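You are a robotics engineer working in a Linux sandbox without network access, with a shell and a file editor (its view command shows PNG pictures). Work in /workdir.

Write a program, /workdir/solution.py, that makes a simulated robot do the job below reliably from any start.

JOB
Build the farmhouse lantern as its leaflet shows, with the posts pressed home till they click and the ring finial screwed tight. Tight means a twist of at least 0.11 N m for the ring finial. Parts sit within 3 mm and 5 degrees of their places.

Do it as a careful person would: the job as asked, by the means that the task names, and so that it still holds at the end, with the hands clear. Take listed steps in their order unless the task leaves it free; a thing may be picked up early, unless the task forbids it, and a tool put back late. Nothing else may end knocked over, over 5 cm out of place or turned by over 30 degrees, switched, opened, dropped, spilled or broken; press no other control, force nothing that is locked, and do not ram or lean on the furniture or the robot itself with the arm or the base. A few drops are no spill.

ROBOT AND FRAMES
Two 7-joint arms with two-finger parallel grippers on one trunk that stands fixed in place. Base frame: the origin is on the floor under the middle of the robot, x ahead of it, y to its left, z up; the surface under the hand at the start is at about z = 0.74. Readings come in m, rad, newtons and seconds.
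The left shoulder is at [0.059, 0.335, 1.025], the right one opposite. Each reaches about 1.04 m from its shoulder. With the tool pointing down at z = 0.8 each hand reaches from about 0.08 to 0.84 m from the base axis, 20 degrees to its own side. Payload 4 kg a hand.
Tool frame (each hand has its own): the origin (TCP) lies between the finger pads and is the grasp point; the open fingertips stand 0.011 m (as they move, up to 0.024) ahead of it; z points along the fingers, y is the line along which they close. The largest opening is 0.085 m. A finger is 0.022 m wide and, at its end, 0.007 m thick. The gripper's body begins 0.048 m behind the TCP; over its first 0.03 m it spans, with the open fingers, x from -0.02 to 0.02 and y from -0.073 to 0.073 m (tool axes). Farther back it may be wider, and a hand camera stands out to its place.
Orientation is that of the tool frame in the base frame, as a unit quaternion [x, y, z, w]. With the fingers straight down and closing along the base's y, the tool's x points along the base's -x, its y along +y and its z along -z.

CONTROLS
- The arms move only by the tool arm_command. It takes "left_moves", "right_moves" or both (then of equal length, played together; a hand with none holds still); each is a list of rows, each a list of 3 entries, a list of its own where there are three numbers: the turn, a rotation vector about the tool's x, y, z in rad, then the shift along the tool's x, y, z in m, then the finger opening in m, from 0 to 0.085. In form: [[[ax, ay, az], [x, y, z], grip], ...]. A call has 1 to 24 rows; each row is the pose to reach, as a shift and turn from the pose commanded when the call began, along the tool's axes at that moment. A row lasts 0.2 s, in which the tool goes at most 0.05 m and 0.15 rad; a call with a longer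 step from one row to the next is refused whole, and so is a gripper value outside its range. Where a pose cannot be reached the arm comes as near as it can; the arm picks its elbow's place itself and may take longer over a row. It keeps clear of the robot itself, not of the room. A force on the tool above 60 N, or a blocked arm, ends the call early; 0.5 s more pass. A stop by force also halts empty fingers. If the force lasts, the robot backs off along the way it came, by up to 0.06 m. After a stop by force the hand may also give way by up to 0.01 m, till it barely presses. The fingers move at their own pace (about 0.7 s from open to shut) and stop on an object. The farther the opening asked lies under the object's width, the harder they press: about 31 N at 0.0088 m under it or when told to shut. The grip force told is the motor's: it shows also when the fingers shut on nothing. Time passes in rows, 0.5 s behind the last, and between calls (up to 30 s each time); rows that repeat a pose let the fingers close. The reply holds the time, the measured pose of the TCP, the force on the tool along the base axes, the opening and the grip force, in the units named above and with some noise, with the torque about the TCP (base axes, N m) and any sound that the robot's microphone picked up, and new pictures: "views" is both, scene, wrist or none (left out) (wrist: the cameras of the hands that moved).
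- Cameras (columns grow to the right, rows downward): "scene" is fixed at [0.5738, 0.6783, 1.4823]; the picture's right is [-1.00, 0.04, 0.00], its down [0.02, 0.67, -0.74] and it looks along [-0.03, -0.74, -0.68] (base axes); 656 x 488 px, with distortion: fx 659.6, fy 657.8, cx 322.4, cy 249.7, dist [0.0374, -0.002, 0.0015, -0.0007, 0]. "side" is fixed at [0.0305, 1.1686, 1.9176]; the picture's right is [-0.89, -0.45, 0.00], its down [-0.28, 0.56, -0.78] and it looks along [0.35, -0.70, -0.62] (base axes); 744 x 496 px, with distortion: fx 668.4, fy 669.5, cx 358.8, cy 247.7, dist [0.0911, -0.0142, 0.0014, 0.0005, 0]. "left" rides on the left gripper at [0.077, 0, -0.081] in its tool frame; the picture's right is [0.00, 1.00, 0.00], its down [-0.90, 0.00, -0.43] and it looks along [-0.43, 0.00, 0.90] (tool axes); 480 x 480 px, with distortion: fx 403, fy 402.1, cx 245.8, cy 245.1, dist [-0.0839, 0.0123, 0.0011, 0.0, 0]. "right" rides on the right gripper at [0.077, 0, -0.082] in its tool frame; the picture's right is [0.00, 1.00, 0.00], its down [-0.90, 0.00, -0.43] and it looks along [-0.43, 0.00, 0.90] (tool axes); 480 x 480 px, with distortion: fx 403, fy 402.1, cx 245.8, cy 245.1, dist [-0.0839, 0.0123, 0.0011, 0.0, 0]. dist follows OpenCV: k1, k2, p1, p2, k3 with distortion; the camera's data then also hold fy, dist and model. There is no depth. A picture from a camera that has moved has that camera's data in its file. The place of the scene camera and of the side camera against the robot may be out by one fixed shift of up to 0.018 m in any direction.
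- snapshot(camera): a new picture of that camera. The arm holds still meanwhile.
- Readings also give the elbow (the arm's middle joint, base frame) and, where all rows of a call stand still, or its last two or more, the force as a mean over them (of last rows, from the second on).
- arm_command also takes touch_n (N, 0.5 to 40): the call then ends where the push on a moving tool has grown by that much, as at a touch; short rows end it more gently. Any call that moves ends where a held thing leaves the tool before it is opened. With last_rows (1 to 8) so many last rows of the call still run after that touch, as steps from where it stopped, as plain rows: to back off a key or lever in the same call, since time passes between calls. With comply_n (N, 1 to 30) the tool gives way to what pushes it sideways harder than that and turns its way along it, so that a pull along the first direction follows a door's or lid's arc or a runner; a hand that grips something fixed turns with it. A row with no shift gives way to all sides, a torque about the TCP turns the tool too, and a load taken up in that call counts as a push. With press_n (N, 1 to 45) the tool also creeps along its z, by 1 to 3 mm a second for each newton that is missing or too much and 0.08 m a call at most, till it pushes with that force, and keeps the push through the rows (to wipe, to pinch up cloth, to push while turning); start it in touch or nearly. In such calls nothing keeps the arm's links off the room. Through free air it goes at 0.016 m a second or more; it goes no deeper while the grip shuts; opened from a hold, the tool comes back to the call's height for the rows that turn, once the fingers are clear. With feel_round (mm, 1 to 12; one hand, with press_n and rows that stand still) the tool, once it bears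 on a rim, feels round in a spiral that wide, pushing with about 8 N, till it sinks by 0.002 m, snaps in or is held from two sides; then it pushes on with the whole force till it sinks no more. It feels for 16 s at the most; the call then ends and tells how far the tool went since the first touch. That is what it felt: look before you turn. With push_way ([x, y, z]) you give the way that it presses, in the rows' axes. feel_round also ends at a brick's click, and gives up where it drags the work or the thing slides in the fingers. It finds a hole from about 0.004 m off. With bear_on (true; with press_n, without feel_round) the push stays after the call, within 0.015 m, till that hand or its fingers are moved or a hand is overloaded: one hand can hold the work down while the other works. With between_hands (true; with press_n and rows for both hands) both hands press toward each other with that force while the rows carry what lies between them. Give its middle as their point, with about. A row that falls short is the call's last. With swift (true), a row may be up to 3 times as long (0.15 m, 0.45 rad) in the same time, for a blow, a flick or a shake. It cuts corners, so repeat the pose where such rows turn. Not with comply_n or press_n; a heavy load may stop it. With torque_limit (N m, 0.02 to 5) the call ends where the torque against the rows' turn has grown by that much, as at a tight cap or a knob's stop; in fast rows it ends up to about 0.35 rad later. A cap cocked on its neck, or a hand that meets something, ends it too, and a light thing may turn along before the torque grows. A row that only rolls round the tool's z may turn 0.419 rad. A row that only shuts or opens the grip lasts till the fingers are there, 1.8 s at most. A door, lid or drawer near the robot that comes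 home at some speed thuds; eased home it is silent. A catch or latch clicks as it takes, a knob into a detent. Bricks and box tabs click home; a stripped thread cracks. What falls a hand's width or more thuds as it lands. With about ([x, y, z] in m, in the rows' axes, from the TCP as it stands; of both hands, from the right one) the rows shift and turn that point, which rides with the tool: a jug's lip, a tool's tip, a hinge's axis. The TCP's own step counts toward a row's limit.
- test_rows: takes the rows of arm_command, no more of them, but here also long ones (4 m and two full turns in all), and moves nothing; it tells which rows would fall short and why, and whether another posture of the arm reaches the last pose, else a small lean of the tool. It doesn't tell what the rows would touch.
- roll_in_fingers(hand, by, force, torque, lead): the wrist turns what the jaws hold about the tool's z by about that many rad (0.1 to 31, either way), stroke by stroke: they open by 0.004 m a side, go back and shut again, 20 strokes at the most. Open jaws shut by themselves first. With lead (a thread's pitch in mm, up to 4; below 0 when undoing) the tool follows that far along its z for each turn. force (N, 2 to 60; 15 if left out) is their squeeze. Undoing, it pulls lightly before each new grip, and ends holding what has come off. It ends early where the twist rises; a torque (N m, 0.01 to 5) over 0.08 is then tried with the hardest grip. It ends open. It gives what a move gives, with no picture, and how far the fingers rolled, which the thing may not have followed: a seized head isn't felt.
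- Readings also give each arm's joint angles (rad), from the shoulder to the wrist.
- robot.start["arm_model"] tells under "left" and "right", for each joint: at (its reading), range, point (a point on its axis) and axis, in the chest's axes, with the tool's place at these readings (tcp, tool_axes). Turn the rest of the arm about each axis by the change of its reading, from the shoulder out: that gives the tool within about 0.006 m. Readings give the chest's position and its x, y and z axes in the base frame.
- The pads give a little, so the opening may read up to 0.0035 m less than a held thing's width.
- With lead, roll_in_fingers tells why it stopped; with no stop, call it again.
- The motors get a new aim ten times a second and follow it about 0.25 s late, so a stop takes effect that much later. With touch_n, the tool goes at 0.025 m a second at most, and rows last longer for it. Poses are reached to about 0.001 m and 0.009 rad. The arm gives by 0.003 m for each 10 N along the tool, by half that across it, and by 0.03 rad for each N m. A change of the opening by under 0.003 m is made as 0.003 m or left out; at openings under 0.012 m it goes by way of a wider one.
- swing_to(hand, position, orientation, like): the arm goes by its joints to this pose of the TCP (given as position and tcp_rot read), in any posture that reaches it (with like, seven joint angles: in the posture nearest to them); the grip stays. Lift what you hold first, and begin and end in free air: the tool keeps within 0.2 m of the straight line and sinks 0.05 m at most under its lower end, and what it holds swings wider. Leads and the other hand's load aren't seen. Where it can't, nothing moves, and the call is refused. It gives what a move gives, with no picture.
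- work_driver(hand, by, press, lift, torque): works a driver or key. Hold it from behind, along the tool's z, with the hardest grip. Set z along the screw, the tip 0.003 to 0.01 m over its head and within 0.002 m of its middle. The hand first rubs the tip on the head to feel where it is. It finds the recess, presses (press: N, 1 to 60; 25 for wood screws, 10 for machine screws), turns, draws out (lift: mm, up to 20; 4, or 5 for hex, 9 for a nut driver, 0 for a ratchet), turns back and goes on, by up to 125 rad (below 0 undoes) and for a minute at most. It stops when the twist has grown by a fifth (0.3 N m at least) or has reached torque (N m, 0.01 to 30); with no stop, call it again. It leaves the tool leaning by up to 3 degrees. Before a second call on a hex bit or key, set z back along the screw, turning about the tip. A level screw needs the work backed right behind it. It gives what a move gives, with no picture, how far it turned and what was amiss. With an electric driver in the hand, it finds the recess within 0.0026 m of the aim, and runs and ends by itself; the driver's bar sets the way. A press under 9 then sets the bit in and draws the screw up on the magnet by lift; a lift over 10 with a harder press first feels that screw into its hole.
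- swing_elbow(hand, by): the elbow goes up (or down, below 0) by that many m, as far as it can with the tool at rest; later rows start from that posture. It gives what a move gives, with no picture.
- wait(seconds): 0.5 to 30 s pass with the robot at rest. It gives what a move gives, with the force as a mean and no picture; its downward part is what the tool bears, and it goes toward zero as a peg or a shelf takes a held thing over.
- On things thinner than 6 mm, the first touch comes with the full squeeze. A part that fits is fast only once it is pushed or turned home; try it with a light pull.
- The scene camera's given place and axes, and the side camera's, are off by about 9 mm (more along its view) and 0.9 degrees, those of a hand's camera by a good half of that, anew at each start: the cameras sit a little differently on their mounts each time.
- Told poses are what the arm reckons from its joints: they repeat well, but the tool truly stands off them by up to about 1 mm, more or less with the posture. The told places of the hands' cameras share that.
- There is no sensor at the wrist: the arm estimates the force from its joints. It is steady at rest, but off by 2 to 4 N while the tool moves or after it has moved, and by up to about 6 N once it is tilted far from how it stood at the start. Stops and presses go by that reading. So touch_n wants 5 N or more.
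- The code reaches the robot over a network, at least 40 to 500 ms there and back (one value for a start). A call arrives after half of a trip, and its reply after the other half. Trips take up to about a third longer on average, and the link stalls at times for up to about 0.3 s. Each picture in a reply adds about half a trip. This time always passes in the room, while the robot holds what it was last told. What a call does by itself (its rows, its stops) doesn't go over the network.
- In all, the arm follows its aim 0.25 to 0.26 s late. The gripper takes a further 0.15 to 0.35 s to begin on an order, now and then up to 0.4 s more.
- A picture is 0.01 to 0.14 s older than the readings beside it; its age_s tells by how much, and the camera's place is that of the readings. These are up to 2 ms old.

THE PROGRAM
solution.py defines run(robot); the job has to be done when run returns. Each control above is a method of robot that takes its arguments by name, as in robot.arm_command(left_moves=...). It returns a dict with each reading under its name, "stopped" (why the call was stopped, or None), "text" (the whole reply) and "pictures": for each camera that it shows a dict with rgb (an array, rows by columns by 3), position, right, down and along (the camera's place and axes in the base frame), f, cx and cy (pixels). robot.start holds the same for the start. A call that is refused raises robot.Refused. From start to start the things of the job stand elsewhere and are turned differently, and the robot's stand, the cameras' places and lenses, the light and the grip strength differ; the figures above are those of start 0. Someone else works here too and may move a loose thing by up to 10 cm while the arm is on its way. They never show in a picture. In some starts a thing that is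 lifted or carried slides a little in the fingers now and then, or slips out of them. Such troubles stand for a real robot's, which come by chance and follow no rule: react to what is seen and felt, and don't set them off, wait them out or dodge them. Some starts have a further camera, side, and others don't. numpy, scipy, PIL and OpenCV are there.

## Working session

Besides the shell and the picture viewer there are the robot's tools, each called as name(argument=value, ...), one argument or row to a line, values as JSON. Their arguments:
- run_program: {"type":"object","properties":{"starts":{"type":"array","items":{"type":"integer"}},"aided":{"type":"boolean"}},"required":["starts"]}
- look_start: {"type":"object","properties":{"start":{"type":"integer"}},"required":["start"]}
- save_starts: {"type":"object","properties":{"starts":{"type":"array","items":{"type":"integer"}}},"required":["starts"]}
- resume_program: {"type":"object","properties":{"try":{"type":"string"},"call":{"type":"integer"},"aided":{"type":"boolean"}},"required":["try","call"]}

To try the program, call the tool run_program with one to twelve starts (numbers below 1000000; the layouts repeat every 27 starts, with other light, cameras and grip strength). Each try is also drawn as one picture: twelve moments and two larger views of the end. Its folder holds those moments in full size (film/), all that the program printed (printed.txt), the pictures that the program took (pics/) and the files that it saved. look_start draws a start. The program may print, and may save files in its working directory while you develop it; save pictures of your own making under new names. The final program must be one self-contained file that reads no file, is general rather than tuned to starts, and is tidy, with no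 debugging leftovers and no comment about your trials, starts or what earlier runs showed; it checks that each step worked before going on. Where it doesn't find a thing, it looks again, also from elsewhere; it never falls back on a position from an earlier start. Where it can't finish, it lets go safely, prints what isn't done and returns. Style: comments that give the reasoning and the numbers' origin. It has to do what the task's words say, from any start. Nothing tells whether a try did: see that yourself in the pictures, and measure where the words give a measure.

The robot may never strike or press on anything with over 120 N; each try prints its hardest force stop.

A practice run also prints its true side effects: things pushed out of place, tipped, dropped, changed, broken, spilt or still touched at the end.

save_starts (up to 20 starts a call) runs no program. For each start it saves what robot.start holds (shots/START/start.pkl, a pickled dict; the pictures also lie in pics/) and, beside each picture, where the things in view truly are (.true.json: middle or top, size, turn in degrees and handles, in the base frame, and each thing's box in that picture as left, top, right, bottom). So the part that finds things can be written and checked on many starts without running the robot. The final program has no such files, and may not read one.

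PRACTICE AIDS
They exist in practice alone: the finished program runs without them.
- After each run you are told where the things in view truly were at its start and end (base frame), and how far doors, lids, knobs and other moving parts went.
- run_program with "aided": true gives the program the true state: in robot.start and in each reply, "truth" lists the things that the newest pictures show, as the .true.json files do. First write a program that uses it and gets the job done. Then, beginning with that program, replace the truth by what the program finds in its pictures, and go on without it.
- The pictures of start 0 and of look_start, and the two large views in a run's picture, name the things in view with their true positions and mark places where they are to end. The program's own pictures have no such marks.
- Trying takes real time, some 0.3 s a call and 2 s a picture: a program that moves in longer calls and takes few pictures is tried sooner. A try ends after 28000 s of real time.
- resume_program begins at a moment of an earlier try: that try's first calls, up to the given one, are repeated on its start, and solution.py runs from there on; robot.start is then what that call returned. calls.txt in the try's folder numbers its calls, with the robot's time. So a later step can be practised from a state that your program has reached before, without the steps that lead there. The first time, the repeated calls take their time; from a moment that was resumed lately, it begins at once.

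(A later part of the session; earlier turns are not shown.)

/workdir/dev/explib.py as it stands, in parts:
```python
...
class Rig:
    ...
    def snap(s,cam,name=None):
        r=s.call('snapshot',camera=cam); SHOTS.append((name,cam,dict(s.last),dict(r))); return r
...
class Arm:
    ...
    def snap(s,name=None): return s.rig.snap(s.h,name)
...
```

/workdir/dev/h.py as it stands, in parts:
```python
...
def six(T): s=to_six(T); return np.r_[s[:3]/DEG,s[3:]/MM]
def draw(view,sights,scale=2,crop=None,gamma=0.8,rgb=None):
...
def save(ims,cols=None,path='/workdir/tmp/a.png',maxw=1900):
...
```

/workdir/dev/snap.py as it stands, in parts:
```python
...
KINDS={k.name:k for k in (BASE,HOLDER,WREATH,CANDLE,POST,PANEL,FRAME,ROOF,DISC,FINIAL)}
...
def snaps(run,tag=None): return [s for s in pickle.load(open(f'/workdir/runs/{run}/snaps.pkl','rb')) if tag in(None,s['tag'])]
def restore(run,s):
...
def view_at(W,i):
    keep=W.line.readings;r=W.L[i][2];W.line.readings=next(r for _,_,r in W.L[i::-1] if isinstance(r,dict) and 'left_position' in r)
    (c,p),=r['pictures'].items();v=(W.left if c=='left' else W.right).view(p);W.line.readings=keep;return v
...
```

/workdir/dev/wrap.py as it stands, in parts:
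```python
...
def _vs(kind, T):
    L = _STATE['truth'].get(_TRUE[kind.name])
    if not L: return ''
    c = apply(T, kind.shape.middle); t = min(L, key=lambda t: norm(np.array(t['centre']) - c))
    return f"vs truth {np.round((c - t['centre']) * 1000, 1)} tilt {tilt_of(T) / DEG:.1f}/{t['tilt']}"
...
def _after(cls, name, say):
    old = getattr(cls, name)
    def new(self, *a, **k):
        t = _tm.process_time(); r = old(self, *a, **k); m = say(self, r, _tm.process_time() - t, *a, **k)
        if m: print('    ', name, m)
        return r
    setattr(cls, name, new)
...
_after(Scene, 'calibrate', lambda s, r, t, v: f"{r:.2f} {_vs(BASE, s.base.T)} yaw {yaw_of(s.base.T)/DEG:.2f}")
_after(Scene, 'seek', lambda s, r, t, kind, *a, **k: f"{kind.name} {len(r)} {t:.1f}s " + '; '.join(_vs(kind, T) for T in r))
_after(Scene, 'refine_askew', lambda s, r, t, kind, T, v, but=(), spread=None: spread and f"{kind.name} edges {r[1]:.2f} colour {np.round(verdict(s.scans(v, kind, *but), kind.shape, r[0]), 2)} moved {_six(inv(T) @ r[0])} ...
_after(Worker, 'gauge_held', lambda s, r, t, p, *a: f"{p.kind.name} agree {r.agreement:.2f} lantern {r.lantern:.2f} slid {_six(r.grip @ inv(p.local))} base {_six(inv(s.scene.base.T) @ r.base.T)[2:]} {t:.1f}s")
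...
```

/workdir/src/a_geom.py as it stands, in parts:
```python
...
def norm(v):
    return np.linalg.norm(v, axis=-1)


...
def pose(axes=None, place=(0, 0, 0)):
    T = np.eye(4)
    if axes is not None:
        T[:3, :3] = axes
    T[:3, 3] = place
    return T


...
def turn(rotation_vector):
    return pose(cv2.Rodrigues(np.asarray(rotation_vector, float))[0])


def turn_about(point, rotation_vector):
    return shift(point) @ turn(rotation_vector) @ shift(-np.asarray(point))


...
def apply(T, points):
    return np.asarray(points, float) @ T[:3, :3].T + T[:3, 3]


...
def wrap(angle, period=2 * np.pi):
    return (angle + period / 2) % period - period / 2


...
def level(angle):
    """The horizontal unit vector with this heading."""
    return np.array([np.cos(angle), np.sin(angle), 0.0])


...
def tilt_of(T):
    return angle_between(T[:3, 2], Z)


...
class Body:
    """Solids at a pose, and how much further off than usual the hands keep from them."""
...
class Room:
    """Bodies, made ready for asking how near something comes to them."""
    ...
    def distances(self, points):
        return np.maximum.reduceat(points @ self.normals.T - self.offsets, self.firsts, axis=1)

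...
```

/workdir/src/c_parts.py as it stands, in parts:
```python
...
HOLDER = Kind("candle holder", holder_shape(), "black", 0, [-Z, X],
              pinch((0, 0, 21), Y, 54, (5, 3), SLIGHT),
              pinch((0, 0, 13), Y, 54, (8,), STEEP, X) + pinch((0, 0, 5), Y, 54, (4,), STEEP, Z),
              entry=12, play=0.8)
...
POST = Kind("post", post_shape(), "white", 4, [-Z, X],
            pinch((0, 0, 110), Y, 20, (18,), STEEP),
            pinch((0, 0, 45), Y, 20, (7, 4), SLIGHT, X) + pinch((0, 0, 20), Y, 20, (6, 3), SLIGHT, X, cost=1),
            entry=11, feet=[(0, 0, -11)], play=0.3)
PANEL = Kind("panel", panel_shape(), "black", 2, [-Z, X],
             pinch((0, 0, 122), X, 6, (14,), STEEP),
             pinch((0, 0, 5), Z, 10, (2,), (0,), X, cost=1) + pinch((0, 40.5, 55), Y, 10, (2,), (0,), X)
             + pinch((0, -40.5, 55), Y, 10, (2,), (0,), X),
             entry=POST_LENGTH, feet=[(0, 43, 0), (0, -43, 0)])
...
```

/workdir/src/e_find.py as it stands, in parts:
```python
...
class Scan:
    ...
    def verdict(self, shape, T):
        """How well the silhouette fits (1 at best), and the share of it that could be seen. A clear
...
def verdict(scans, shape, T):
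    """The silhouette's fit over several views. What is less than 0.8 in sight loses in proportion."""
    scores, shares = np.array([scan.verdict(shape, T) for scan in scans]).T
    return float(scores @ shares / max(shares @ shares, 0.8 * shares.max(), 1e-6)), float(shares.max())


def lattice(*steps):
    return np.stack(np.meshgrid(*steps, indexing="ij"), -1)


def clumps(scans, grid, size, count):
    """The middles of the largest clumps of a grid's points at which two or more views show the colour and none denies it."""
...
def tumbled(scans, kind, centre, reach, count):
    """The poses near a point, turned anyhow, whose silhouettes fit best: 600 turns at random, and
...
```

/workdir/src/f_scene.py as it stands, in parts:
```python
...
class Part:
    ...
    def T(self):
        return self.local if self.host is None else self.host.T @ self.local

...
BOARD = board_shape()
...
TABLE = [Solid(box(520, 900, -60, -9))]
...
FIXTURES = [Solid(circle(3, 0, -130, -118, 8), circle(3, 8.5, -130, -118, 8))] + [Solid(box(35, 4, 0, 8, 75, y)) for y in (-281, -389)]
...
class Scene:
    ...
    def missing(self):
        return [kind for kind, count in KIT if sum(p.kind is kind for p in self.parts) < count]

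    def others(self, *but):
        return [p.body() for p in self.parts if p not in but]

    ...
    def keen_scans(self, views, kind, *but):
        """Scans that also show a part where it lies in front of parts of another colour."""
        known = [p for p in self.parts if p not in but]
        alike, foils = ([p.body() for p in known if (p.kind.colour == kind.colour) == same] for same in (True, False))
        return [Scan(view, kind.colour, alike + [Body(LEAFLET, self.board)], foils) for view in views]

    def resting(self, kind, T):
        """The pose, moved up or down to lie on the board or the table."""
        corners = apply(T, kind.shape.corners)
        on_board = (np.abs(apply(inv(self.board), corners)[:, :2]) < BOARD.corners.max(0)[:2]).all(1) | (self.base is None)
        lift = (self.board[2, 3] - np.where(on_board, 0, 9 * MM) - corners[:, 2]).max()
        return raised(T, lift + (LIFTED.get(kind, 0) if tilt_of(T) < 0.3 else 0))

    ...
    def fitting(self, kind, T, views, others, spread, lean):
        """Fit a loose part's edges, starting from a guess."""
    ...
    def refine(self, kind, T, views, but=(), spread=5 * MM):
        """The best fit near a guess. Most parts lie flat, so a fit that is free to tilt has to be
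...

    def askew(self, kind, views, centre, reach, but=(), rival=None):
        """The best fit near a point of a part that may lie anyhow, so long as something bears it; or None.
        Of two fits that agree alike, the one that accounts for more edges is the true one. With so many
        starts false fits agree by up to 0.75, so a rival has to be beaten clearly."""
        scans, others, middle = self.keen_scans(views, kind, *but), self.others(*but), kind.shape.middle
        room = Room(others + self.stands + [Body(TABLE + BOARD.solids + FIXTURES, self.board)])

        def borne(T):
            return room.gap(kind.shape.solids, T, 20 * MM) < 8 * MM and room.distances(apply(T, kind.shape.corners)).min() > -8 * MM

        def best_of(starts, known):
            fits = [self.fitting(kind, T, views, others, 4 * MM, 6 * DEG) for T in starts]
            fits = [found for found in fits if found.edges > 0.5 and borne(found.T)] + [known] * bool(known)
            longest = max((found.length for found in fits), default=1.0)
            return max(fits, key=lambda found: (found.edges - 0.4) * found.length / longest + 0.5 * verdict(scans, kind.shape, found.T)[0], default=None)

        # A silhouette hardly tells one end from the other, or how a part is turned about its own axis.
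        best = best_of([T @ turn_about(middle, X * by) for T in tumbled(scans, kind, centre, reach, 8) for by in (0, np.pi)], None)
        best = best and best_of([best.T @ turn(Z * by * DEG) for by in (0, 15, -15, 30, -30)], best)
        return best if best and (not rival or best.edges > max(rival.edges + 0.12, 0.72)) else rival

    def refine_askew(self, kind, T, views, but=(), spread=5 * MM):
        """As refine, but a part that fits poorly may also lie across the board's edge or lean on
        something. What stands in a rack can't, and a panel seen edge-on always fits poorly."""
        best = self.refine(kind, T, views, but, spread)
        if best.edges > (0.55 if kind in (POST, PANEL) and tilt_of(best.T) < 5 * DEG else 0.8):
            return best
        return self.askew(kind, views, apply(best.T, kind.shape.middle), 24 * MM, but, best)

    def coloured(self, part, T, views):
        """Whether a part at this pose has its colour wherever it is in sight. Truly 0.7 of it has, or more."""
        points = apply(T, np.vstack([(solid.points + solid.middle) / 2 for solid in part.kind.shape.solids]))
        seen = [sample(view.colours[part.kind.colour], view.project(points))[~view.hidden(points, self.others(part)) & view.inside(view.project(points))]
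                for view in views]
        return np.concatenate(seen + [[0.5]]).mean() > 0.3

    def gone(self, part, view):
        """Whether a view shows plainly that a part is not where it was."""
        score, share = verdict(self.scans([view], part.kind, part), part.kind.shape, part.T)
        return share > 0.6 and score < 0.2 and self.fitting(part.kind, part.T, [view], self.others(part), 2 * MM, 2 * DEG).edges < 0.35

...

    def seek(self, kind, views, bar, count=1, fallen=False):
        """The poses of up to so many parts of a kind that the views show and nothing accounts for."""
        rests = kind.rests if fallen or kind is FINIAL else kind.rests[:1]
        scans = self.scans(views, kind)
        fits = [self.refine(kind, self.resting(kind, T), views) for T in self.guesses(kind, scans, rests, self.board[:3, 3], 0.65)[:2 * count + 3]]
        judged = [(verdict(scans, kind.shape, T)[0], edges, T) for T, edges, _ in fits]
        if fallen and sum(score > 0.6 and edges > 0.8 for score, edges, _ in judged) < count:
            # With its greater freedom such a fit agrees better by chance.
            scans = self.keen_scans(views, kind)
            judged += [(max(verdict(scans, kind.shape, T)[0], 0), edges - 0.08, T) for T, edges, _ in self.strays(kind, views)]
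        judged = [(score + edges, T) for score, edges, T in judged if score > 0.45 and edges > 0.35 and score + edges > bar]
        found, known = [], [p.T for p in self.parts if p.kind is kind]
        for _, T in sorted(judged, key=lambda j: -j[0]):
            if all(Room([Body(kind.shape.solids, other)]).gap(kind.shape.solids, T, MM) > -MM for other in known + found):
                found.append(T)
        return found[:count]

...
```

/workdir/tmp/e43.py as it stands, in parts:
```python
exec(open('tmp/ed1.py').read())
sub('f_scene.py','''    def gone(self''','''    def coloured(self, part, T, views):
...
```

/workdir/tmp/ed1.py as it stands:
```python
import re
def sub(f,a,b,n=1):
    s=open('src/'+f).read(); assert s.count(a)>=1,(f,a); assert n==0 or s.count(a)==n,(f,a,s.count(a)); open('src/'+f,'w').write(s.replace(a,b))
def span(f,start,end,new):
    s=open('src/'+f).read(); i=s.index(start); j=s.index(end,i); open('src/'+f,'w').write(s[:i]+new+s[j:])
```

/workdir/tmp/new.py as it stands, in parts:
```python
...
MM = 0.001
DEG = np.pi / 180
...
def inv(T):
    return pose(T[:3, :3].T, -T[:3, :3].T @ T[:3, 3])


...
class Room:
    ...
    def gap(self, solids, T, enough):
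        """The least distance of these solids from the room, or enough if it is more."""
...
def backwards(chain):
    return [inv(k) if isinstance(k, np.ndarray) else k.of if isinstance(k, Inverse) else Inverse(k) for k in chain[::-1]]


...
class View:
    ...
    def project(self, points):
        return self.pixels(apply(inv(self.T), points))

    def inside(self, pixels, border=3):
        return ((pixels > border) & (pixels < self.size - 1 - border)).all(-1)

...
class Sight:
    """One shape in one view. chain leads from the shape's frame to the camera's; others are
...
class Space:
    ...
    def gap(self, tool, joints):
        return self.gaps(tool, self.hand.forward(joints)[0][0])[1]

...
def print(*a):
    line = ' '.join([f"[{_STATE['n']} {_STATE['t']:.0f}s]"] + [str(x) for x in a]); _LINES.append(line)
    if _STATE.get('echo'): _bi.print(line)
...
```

```bash
cd /workdir; sed -i 's/Truly 0.7 of it has, or more/Of a true one 0.65 has, or more/' src/f_scene.py; sed -n '1,/^class Site/p' src/g_plan.py; cat dev/mock.py | head -40
```

```text
# ------------------------------------------------------------------------------------------
# Choosing ways and grasps
# ------------------------------------------------------------------------------------------

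CLEAR = 25 * MM   # swings begin and end this far from everything: the arm's model is good to 6 mm


class Way:
    """A straight way from a tight place into the clear, and the least gap of the hand along it."""

    def __init__(self, tools, joints, gap):
        self.tools, self.joints, self.gap = tools, joints, gap


class Space:
    """The room as one hand finds it, with a given opening and perhaps a load (solids, and their
    pose in the tool's frame)."""

    LEVERS = np.array([1.0, 1.0, 0.75, 0.75, 0.45, 0.45, 0.15])   # how far a joint's radian moves things

    def __init__(self, hand, room, opening, load=None):
        self.hand, self.room, self.solids, self.load = hand, room, hand_solids(opening), load

    def gaps(self, tool, places, enough=CLEAR):
        """The gap of the robot's own parts, and that of the load too. The arm keeps 15 mm more."""
        arm = self.room.distances(self.hand.balls(places, tool)).min() - self.hand.GIRTH - 15 * MM
        own = self.room.gap(self.solids, tool, min(arm, enough))
        return own, self.room.gap(self.load.solids, tool @ self.load.T, own) if self.load else own

    def gap(self, tool, joints):
        return self.gaps(tool, self.hand.forward(joints)[0][0])[1]

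    def way_out(self, tool, joints, direction, pivot=None, least=0.0, worst=0.0):
        """The way along a direction till all is clear, at least so far. None if the arm can't
        follow it or the hand's gap falls under worst."""
        steps = np.arange(0, 0.3, 8 * MM)[:, None] * direction
        tools = np.array([shift(step) @ tool for step in steps])
        tools = self.hand.eased(tools, steps + (tool[:3, 3] if pivot is None else pivot), 25 * DEG)
        tightest = CLEAR
        for k, T in enumerate(tools):
            joints = self.hand.following(T, joints)
            if joints is None:
                return None
            own, both = self.gaps(T, self.hand.forward(joints)[0][0])
            tightest = min(tightest, own)
            if tightest < worst:
                return None
            if both >= CLEAR and norm(steps[k]) >= least:
                return Way(list(tools[:k + 1]), joints, tightest)
        return None

    def free(self, start, goal, margin):
        """Whether a swing is clear, and direct enough for swing_to to make it as one."""
        places, tools = self.hand.forward(np.linspace(start, goal, int(np.abs(goal - start) @ self.LEVERS / 0.01) + 2))
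        path = tools[:, :3, 3]
        chord = path[-1] - path[0]
        nearest = path[0] + np.clip((path - path[0]) @ chord / (chord @ chord + 1e-9), 0, 1)[:, None] * chord
        if norm(path - nearest).max() > 0.16 or path[:, 2].min() < min(path[0, 2], path[-1, 2]) - 0.035:
            return False
        # Nothing on the hand moves faster than the corners of a box round it and its load.
        corners = np.einsum("nij,kj->nki", tools[:, :3, :3], box(0.1, 0.1, -0.3, 0.15)) + path[:, None]
        gone = np.r_[0, np.cumsum(norm(np.diff(corners, axis=0)).max(1))]
        k = 0
        while k < len(tools):
            gap = self.gaps(tools[k], places[k], 0.07)[1]
            if gap < margin:
                return False
            k = max(k + 1, np.searchsorted(gone, gone[k] + gap - margin + 6 * MM) - 1)
        return True

    def route(self, start, goal):
        """The postures to swing through, by way of raised and drawn-in ones where need be, or None."""
        first, last = (self.gap(self.hand.forward(q)[1][0], q) for q in (start, goal))
        if last < 14 * MM:
            return None
        margin = min(15 * MM, first - 5 * MM, last - 5 * MM)
        if self.free(start, goal, margin):
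            return [goal]
        ends = np.array([start, (start + goal) / 2, goal])
        lifts = [(0, -up, 0, bend, 0, 0, 0) for up, bend in ((0, 0), (0.15, 0.08), (0.35, 0.1), (0.6, 0.2), (0.5, 0.5))]
        chance = np.random.default_rng(0).normal((0, -0.3, 0, 0.2, 0, 0, 0), (0.2, 0.15, 0.1, 0.2, 0.2, 0.3, 0.2), (8, 7))
        vias = [self.hand.parked, *(ends[:, None] + np.vstack([lifts, chance])).reshape(-1, 7)]
        for q, tool in zip(ends, self.hand.forward(ends)[1]):
            vias += [self.hand.following(self.hand.eased(raised(tool, up), tool[:3, 3] + up * Z, 30 * DEG), q) for up in (0.06, 0.12, 0.2)]
        vias = np.array([q for q in vias if q is not None])
        # swing_to finds no way to a straight wrist, nor to an arm that is folded up against the trunk.
        vias[:, 5], vias[:, 3] = np.copysign(np.maximum(np.abs(vias[:, 5]), 0.5), vias[:, 5]), vias[:, 3].clip(0.3, 2.1)
        stops = [start, goal] + [q for q, tool in zip(vias, self.hand.forward(vias)[1])
                                 if (np.abs(q) < self.hand.limits - 0.05).all() and self.gap(tool, q) >= CLEAR
                                 and all(np.abs(q - shunned).max() > 0.2 for shunned in self.hand.shunned)]

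        def effort(i, j):
            return (i != j) * (1 + np.abs(stops[i] - stops[j]).max())

        queue, reached = [(0.0, 0.0, [0])], set()
        while queue:
            _, spent, path = heapq.heappop(queue)
            here = path[-1]
            if here in reached or (here and not self.free(stops[path[-2]], stops[here], margin)):
                continue
            if here == 1:
                return [stops[k] for k in path[1:]]
            reached.add(here)
            for k in set(range(len(stops))) - reached:
                heapq.heappush(queue, (spent + effort(here, k) + effort(k, 1), spent + effort(here, k), path + [k]))
        return None


class Stance:
    """A hand at a part: the part's pose T (turned to suit the grasp), the opening of the empty
    fingers, the way back along them, and the way up with the part."""

    def __init__(self, T, opening, back, up, cost):
        self.T, self.opening, self.back, self.up, self.cost = T, opening, back, up, cost


class Site:
exec(open('/workdir/dev/lay.py').read())
import copy,traceback
class Mock:
    """Kinematics only."""
    class Refused(Exception): pass
    def __init__(s):
        s.start=START;s.state={k:v for k,v in START.items() if k!='pictures'};s.t=0;s.swings=0;s.width={}
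    def bind(s,W): s.W=W;s.H={h.name:h for h in W.hands};s.cmd={n:h.T for n,h in s.H.items()}
    def put(s,n,T,q):
        s.cmd[n]=T;s.state=dict(s.state);s.state.update({n+'_position':T[:3,3].copy(),n+'_tcp_rot':Rotation.from_matrix(T[:3,:3]).as_quat(),n+'_joint angles':q,'text':'','stopped':None})
    def swing_to(s,hand,position,orientation,like):
        s.t+=2+2*np.abs(np.array(like)-s.H[hand].joints).max();s.swings+=1
        s.put(hand,pose(Rotation.from_quat(orientation).as_matrix(),position),np.array(like));return s.state
    def arm_command(s,**kw):
        n='left' if 'left_moves' in kw else 'right';rows=kw[n+'_moves'];h=s.H[n];q=h.joints;T0=T=s.cmd[n];s.t+=0.6+0.2*len(rows)
        if 'touch_n' in kw and any(f.name=='press_home' for f in traceback.extract_stack()[-5:-4]): rows=rows[:4]
        if traceback.extract_stack()[-4].name=='wring': rows=[]
        g=h.order
        for r,p,g in rows:
            N=T0@from_six(np.r_[r,p]);d,a=apart(T,N);T=N
            if d>0.05 or a>(0.419 if norm(np.array(r)[:2])<1e-3 else 0.15): print('   ROW TOO LONG',d,a,[f.name for f in traceback.extract_stack()[-5:-1]])
            f=h.following(T,q)
            if f is None: s.short=getattr(s,'short',0)+1;s.where=[f.name for f in traceback.extract_stack()[-5:-1]]
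            else: q=f
        s.put(n,T,q);s.state[n+'_opening']=max(g,s.width.get(n,0),0.0066*bool(s.W.scene.fitted(FINIAL)))
        if 'press_n' in kw: s.state['text']='heard: snap'
        if 'touch_n' in kw and any(f.name=='press_home' for f in traceback.extract_stack()[-5:-4]): s.state['stopped']='asked'
        if 'torque_limit' in kw and s.W.seat:
            s.strokes=getattr(s,'strokes',0)+1
            if s.W.seat.to_go(s.W.scene.fitted(FINIAL)[0].T)<0.2*MM: s.state['stopped']='asked';s.state[n+'_moment']=[0,0,0.5]
        return s.state
def mocked(k):
    M=Mock();W=Builder(M);M.bind(W);W.scene=world(k);W.survey=lambda:None;W.M=M
    W.check_on=lambda part,view:None
    old_close=W.close_on
    def close_on(plan,look):
        M.width[plan.hand.name]=plan.grasp.width;old_close(plan,lambda:None)
    W.close_on=close_on
    W.align=lambda *a,**k:None
    for h in W.hands:
```

```bash
cd /workdir; cat > dev/s36.py <<'EOF'
# replay of the seek calls of a recovery: RUN n_from n_to kind
exec(open('/workdir/dev/snap.py').read())
run,a,b,kind=sys.argv[1],int(sys.argv[2]),int(sys.argv[3]),KINDS[sys.argv[4]]
s=[s for s in snaps(run) if s['n']<=int(sys.argv[5] if len(sys.argv)>5 else b)][-1]
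W=restore(run,s);sc=W.scene
if kind not in sc.missing():
    lost=min([p for p in sc.parts if p.kind is kind and p.host is not sc.base],key=lambda p:(p.host is None,norm(p.T[:3,3]-sc.base.T[:3,3])));sc.parts.remove(lost)
    for h in W.hands: h.load=None
views=[view_at(W,i) for i in range(a,b+1) if isinstance(W.L[i][2],dict) and W.L[i][2].get('pictures')]
old=Scene.strays
def strays(self,k,v):
    r=old(self,k,v)
    for f in r: print('   stray',apply(f.T,k.shape.middle),'tilt',round(tilt_of(f.T)/DEG),'edges',round(f.edges,2),'len',round(f.length),'colour',np.round(verdict(self.keen_scans(v,k),k.shape,f.T),2))
    return r
Scene.strays=strays
t=time.time();found=sc.seek(kind,views,0.95,1,True)
print(len(views),'views',[(apply(T,kind.shape.middle),round(tilt_of(T)/DEG)) for T in found],round(time.time()-t,1))
if found:
    ims=[cv2.resize(draw(v,[Sight(v,kind.shape,backwards(v.chain)+[found[0]],sc.others())],4,'auto',0.6),(300,300)) for v in views if v.inside(v.project(found[0][:3,3]))]
    save(ims,4)
EOF
export OMP_NUM_THREADS=1; python3 dev/s36.py 027_start188 30 40 "candle holder"; python3 dev/s36.py 027_start188 30 44 "candle holder";  python3 dev/s36.py 027_start186 340 351 "panel"; python3 dev/s36.py 027_start173 353 365 "panel"
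cat > dev/s27.py <<'EOF'
exec(open('/workdir/dev/snap.py').read())
# refine_askew on all check snapshots: where does it differ from refine?
for run in sys.argv[1:]:
    cnt=0;t=time.time();H=[]
    for s in snaps(run,'check'):
        W=restore(run,s);p=W.part;v=view_at(W,s['n']);sc=W.scene
        A=sc.refine(p.kind,p.T,[v],[p],spread=2.5*MM)
        if p.kind is HOLDER: H.append(round(float(A.edges),2))
        if A[1]>0.8: continue
        B=sc.refine_askew(p.kind,p.T,[v],[p],spread=2.5*MM);cnt+=1
        if B[1]!=A[1]: print(run,s['n'],p.kind.name,round(A[1],2),round(B[1],2),six(inv(A[0])@B[0]).round(1),flush=True)
    print(run,'poor fits',cnt,round(time.time()-t),'holder',H)
EOF
(python3 dev/s27.py 027_start{162,167,171,172,173,175} > tmp/o0.txt & python3 dev/s27.py 027_start{177,178,179,183,186,188} > tmp/o1.txt; wait); cat tmp/o0.txt tmp/o1.txt
```

```text
   stray [ 0.694 -0.27   0.776] tilt 1 edges 0.72 len 354 colour [0.85 0.89]
3 views [(array([ 0.694, -0.27 ,  0.776]), 1)] 9.9
   stray [ 0.694 -0.27   0.777] tilt 0 edges 0.74 len 597 colour [0.84 0.9 ]
4 views [(array([ 0.694, -0.27 ,  0.777]), 0)] 12.4
3 views [(array([ 0.39 , -0.044,  0.748]), 97)] 9.0
   stray [0.526 0.32  0.8  ] tilt 67 edges 0.7 len 416 colour [0.59 1.  ]
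   stray [0.525 0.291 0.818] tilt 80 edges 0.74 len 397 colour [0.54 1.  ]
3 views [(array([0.526, 0.309, 0.813]), 0)] 16.3
027_start162 poor fits 12 14 holder [0.94, 0.94, 0.81]
027_start167 154 post 0.49 0.86 [ -0.2   0.1 156.5  -1.7   3.9  -1.4]
027_start167 391 top frame 0.49 0.98 [  0.1  -0.2 -90.   -0.3   0.7   8.8]
027_start167 482 ring finial 0.63 0.94 [  5.3 -11.9 156.5   0.2  10.    0.7]
027_start167 poor fits 12 24 holder [0.88, 0.84, 0.68]
027_start171 358 top frame 0.7 0.83 [-4.2 -0.9 89.9  0.5 -1.2  5.4]
027_start171 poor fits 10 21 holder [0.95, 0.95, 0.8]
027_start172 poor fits 10 16 holder [0.91, 0.84, 0.8]
027_start173 poor fits 10 18 holder [0.93, 0.92, 0.8]
027_start175 356 panel 0.53 0.73 [171.6  -0.3   5.5  -0.1   1.  129.8]
027_start175 poor fits 9 21 holder [0.92, 0.92, 0.75]
027_start177 354 panel 0.55 0.74 [ -6.2  13.8 179.2   8.4 -20.2   5.2]
027_start177 434 disc 0.61 0.94 [  67.7 -164.   -14.1    0.4   -0.5   11.2]
027_start177 poor fits 9 21 holder [0.95, 0.94, 0.02, 0.9, 0.9, 0.76]
027_start178 poor fits 13 25 holder [0.77, 0.76, 0.74]
027_start179 poor fits 3 11 holder [0.88, 0.91, 0.81]
027_start183 344 top frame 0.63 0.97 [ 4.5  1.8 90.1 -0.1  0.4  1.9]
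027_start183 poor fits 8 20 holder [0.9, 0.9, 0.79]
027_start186 466 disc 0.65 0.94 [-168.7   59.6    0.5    0.3   -0.    10.4]
027_start186 poor fits 9 21 holder [0.94, 0.92, 0.8]
027_start188 116 candle holder 0.48 0.73 [-9.2 -3.8 86.6  3.7 -2.  12.4]
027_start188 120 candle holder 0.41 0.75 [140.7 106.4  -2.3   4.3  -0.8  33.3]
027_start188 poor fits 20 33 holder [0.82, 0.83, 0.73, 0.34, 0.31, 0.38, 0.48, 0.58, 0.41, 0.83, 0.87, 0.89, 0.73]
```

```bash
cd /workdir; for x in 167:391 171:358 183:344 177:434 186:466 175:356 177:354 167:154 167:482; do s=${x%:*}; n=${x#*:}; echo "== $x"; dev/lg 027_start$s $n $((n+7)) 130 | grep -v "viewpoint\|align\|approach"; done
```

```text
== 167:391
[391 937s] refine_askew top frame edges 0.98 colour [0.91 0.82] moved [-0.07 -0.09 -0.12 -3.38  0.91  5.96] 
[393 940s] refine_askew top frame edges 0.98 colour [0.78 0.69] moved [ 0.01  0.01 -0.01 -0.24  0.31  0.07] 
[395 943s] refine_askew top frame edges 0.96 colour [0.63 0.53] moved [-0.19  0.35  0.   -0.2   0.2  -3.48] 
[398 948s] take width 28.1 in hand [ 0.   -0.23  0.    0.04  0.    0.85]
== 171:358
[358 730s] refine_askew top frame edges 0.83 colour [0.79 0.72] moved [-2.16 -3.17  0.1   0.75  0.78  4.09] 
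[360 733s] refine_askew top frame edges 0.97 colour [0.69 0.63] moved [ 0.52 -0.26 -0.09  0.01  0.73 -0.82] 
[362 736s] refine_askew top frame edges 0.93 colour [0.52 0.46] moved [ 0.52  0.27 -0.08 -0.18 -0.01 -0.53] 
[364 740s] take width 28.1 in hand [ 0.   -0.43  0.    0.09  0.    0.41]
== 183:344
[344 694s] refine_askew top frame edges 0.97 colour [0.84 0.73] moved [ 1.68  3.98 -0.64 -2.35  1.51  4.77] 
[346 696s] refine_askew top frame edges 0.97 colour [0.74 0.65] moved [-0.08  0.12 -0.03  0.35 -0.04  0.56] 
[348 700s] refine_askew top frame edges 0.96 colour [0.58 0.49] moved [-0.42  0.4   0.02 -0.35 -0.1  -0.84] 
[350 703s] take width 27.9 in hand [ 0.   -0.55  0.   -0.39  0.    0.78]
== 177:434
[434 1011s] refine_askew disc edges 0.61 colour [0.97 1.  ] moved [-0.   -0.    1.07 -0.05 -0.47  0.1 ] 
[436 1018s] refine_askew disc edges 0.87 colour [0.96 1.  ] moved [-0.   -0.   -1.98 -0.09 -0.43 -0.21] 
[438 1021s] refine_askew disc edges 0.70 colour [0.9 1. ] moved [-0.    0.01 -3.82  0.39  0.57  0.08] 
[440 1030s] take width 49.7 in hand [ 0.   -0.05  0.   -0.05  0.    0.25]
== 186:466
[466 886s] refine_askew disc edges 0.65 colour [0.97 1.  ] moved [-0.   -0.02  0.73  0.09  0.32 -0.09] 
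[468 893s] refine_askew disc edges 0.72 colour [0.91 1.  ] moved [-0.01  0.   -0.57 -0.05  0.3   0.22] 
[470 896s] refine_askew disc edges 0.76 colour [0.91 1.  ] moved [ 0.01 -0.02 -1.69 -0.66 -0.16 -0.21] 
[472 905s] take width 49.7 in hand [ 0.    0.11  0.   -0.64  0.    0.34]
== 175:356
[356 829s] refine_askew panel edges 0.53 colour [0.75 1.  ] moved [ 0.01  0.26 -0.15 -0.24  0.53  0.44] 
[358 833s] refine_askew panel edges 0.55 colour [0.74 1.  ] moved [-0.01 -0.02 -0.13  0.05 -0.02 -0.04] 
[360 837s] refine_askew panel edges 0.96 colour [0.8  0.94] moved [-0.    0.16  0.09 -0.35  0.08  0.12] 
[362 842s] take width 5.9 in hand [ 0.   -0.01  0.    0.62  0.   -0.48]
== 177:354
[354 833s] refine_askew panel edges 0.55 colour [0.76 1.  ] moved [-0.01 -0.01 -0.21 -0.03 -0.08 -0.19] 
[356 837s] refine_askew panel edges 0.92 colour [0.79 0.91] moved [ 0.02 -0.16  0.16  0.58 -0.14  0.32] 
[358 842s] take width 5.9 in hand [ 0.    0.14  0.   -0.09  0.    0.18]
== 167:154
[154 377s] refine_askew post edges 0.49 colour [0.31 1.  ] moved [-0.02  0.11 24.31 -0.   -0.64  0.57] 
[154 377s] post 2: the post is no longer where it was
== 167:482
[482 1148s] refine_askew ring finial edges 0.94 colour [0.83 1.  ] moved [  6.11   8.58 -21.75  -2.47  10.64  -0.47] 
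[482 1148s] ring finial: the ring finial lies otherwise than it seemed from afar
```

```bash
cd /workdir; cat > tmp/e44.py <<'EOF'
exec(open('tmp/ed1.py').read())
span('f_scene.py','    def askew(self','    def coloured(self','''    def refine_askew(self, kind, T, views, but=(), spread=5 * MM):
        """As refine, but a part that fits poorly may also lie across the board's edge or lean on
        something. With so many starts, false fits agree by up to 0.75. What stands in a rack can't
        lean, though a post may be turned far otherwise, and a panel seen edge-on always fits poorly."""
        best, others = self.refine(kind, T, views, but, spread), self.others(*but)

        def best_of(start, turns):
            starts = [self.resting(kind, turn_about(apply(start, kind.shape.middle), by * DEG) @ start) for by in turns]
            return max((self.fitting(kind, S, views, others, 4 * MM, 8 * DEG) for S in starts), key=lambda found: found.edges)

        if kind is POST and best.edges < 0.8:
            best = max([best] + [self.refine(kind, T @ turn(Z * by * DEG), views, but, spread) for by in (30, -30)], key=lambda found: found.edges)
        if best.edges > (0.45 if kind in (POST, PANEL) and tilt_of(best.T) < 5 * DEG else 0.8):
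            return best
        leaning = best_of(best.T, [by * level(way * DEG) for by in (15, 30) for way in range(0, 360, 45)])
        leaning = best_of(leaning.T, [by * Z for by in (0, 10, -10, 20, -20)])
        return leaning if leaning.edges > max(best.edges + 0.12, 0.78) else best

''')
span('f_scene.py','    def strays(self','    def seek(self','''    def stray(self, kind, views, scans, centre, reach):
        """The best fit near a point of a part that may lie anyhow, so long as something bears it; or None.
        Of two fits that agree alike, the one that accounts for more edges is the true one, or else
        the more upright one. Flat parts look the same upside down."""
        others, shape = self.others(), kind.shape
        room = Room(others + self.stands + [Body(TABLE + BOARD.solids + FIXTURES, self.board)])

        def borne(T):
            return room.gap(shape.solids, T, 20 * MM) < 8 * MM and room.distances(apply(T, shape.corners)).min() > -8 * MM

        def best_of(starts, known=()):
            fits = [self.fitting(kind, T, views, others, 4 * MM, 6 * DEG) for T in starts if len(kind.rests) > 1 or T[2, 2] > 0]
            fits = [found for found in fits if found.edges > 0.5 and borne(found.T)] + list(known)
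            longest = max((found.length for found in fits), default=1.0)
            return max(fits, default=None, key=lambda found: (found.edges - 0.4) * found.length / longest
                       + 0.5 * verdict(scans, shape, found.T)[0] + 0.05 * found.T[2, 2])

        # A silhouette hardly tells one end from the other, or how a part is turned about its own axis.
        best = best_of(T @ turn_about(shape.middle, X * by) for T in tumbled(scans, kind, centre, reach, 8) for by in (0, np.pi))
        return best and best_of((best.T @ turn(Z * by * DEG) for by in (0, 15, -15, 30, -30)), [best])

    def strays(self, kind, views):
        """Parts that lie on or against other things, wherever their colour clumps over the table: how well
        silhouette and edges fit, and the pose. Being so free, such fits agree 0.08 better by chance."""
        x, z, size = self.board[0, 3], self.board[2, 3], np.ptp(kind.shape.corners, axis=0).max()
        grid = lattice(*(np.arange(low, high, 8 * MM) for low, high in ((0.25, x + 0.25), (-0.6, 0.6), (z - 5 * MM, z + 0.26))))
        scans = self.keen_scans(views, kind)
        fits = [self.stray(kind, views, scans, centre, max(24 * MM, 0.3 * size)) for centre in clumps(scans, grid, size, 3)]
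        return [(verdict(scans, kind.shape, found.T)[0], found.edges - 0.08, found.T) for found in fits if found and found.edges > 0.6]

''')
span('f_scene.py','            # With its greater freedom','        judged = [(score + edges','''            judged += self.strays(kind, views)
''')
EOF
python3 tmp/e44.py; python3 - <<'EOF'
s=open('/workdir/dev/s36.py').read()
a=s.index("    for f in r:");b=s.index("    return r")
s=s[:a]+"    for sc_,e,T in r: print('   stray',apply(T,k.shape.middle),'tilt',round(tilt_of(T)/DEG),'edges',round(e,2),'colour',round(sc_,2))\n"+s[b:]
open('/workdir/dev/s36.py','w').write(s)
s=open('/workdir/dev/wrap.py').read()
s=s.replace("_after(Scene, 'refine_askew'","_after(Scene, 'strays', lambda s, r, t, kind, v: f\"{kind.name} {len(v)} views {t:.0f}s \" + '; '.join(f'colour {c:.2f} edges {e:.2f} at {apply(T, kind.shape.middle)} tilt {tilt_of(T) / DEG:.0f} ' + _vs(kind, T) for c, e, T in r))\n_after(Scene, 'refine_askew'")
s=s.replace("f\"{kind.name} {len(r)} {t:.1f}s \" + '; '.join(_vs(kind, T) for T in r))","f\"{kind.name} {len(r)} {t:.1f}s \" + '; '.join(f'{apply(T, kind.shape.middle)} tilt {tilt_of(T) / DEG:.0f} ' + _vs(kind, T) for T in r))")
open('/workdir/dev/wrap.py','w').write(s)
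EOF
export OMP_NUM_THREADS=1
(python3 dev/s27.py 027_start{162,167,171,172,173,175} > tmp/o0.txt & python3 dev/s27.py 027_start{177,178,179,183,186,188} > tmp/o1.txt; wait); cat tmp/o0.txt tmp/o1.txt | grep -v "poor fits"; python3 dev/s36.py 027_start188 30 40 "candle holder"; python3 dev/mock.py "[0]" | tail -3; cat build.sh
```

```text
027_start167 154 post 0.49 0.59 [  0.1  -0.  -33.   -1.1   2.5  -0. ]
027_start167 391 top frame 0.49 0.98 [-0.  -0.2 -0.  -0.3  0.7  9.1]
027_start167 482 ring finial 0.63 0.94 [  7.1   3.5 -22.2   0.3  10.8   0.3]
027_start171 358 top frame 0.7 0.83 [-2.1 -3.2 -0.   0.5 -1.2  5.7]
027_start173 194 post 0.78 0.78 [-0.  0.  0. -0. -0.  0.]
027_start173 222 post 0.8 0.81 [-0.   0.  -0.3  0.1 -0.  -0. ]
027_start183 344 top frame 0.63 0.97 [ 1.7  4.   0.1 -0.1  0.4  1.8]
027_start188 341 post 0.6 0.83 [-0.   0.  13.1 -1.3  1.7 -0.1]
   stray [ 0.694 -0.27   0.776] tilt 1 edges 0.64 colour 0.85
3 views [(array([ 0.694, -0.27 ,  0.776]), 1)] 9.7
layout 0 t 838 swings 84 short rows 5 ['approach', 'grip', 'play', 'call'] cpu 41
#!/bin/bash
# build.sh [dev [extra files]]: joins the modules into solution.py
cd /workdir
cat src/[a-z]_*.py > tmp/new.py
if [ "$1" = dev ]; then shift; cat dev/wrap.py "$@" >> tmp/new.py; fi
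python3 -m py_compile tmp/new.py && cp tmp/new.py solution.py && wc -l solution.py
```

```bash
cd /workdir && wc -l src/*.py && cat build.sh && ls runs | tail -5 && ls dev
```

```text
   298 src/a_geom.py
   243 src/b_view.py
   227 src/c_parts.py
   333 src/d_arm.py
   180 src/e_find.py
   336 src/f_scene.py
   259 src/g_plan.py
   156 src/h_align.py
   428 src/i_work.py
   338 src/j_job.py
  2798 total
#!/bin/bash
# build.sh [dev [extra files]]: joins the modules into solution.py
cd /workdir
cat src/[a-z]_*.py > tmp/new.py
if [ "$1" = dev ]; then shift; cat dev/wrap.py "$@" >> tmp/new.py; fi
python3 -m py_compile tmp/new.py && cp tmp/new.py solution.py && wc -l solution.py
027_start178
027_start179
027_start183
027_start186
027_start188
c1.py
collect.py
d1.py
explib.py
h.py
lay.py
layouts.pkl
lg
m2.py
m3.py
m4.py
mock.py
mont.py
p1.py
pp.py
ref.py
replay.py
res.py
rl.py
s1.py
s10.py
s11.py
s12.py
s13.py
s14.py
s15.py
s16.py
s17.py
s18.py
s19.py
s2.py
s20.py
s21.py
s22.py
s23.py
s24.py
s25.py
s26.py
s27.py
s28.py
s29.py
s3.py
s30.py
s31.py
s32.py
s33.py
s34.py
s35.py
s36.py
s4.py
s5.py
s6.py
s7.py
s8.py
s9.py
show.py
show1.py
snap.py
snapcode.py
t1.py
t2.py
t3.py
t4.py
t5.py
t6.py
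t7.py
t8.py
t9.py
w1.py
wrap.py
x1.py
x2.py
```

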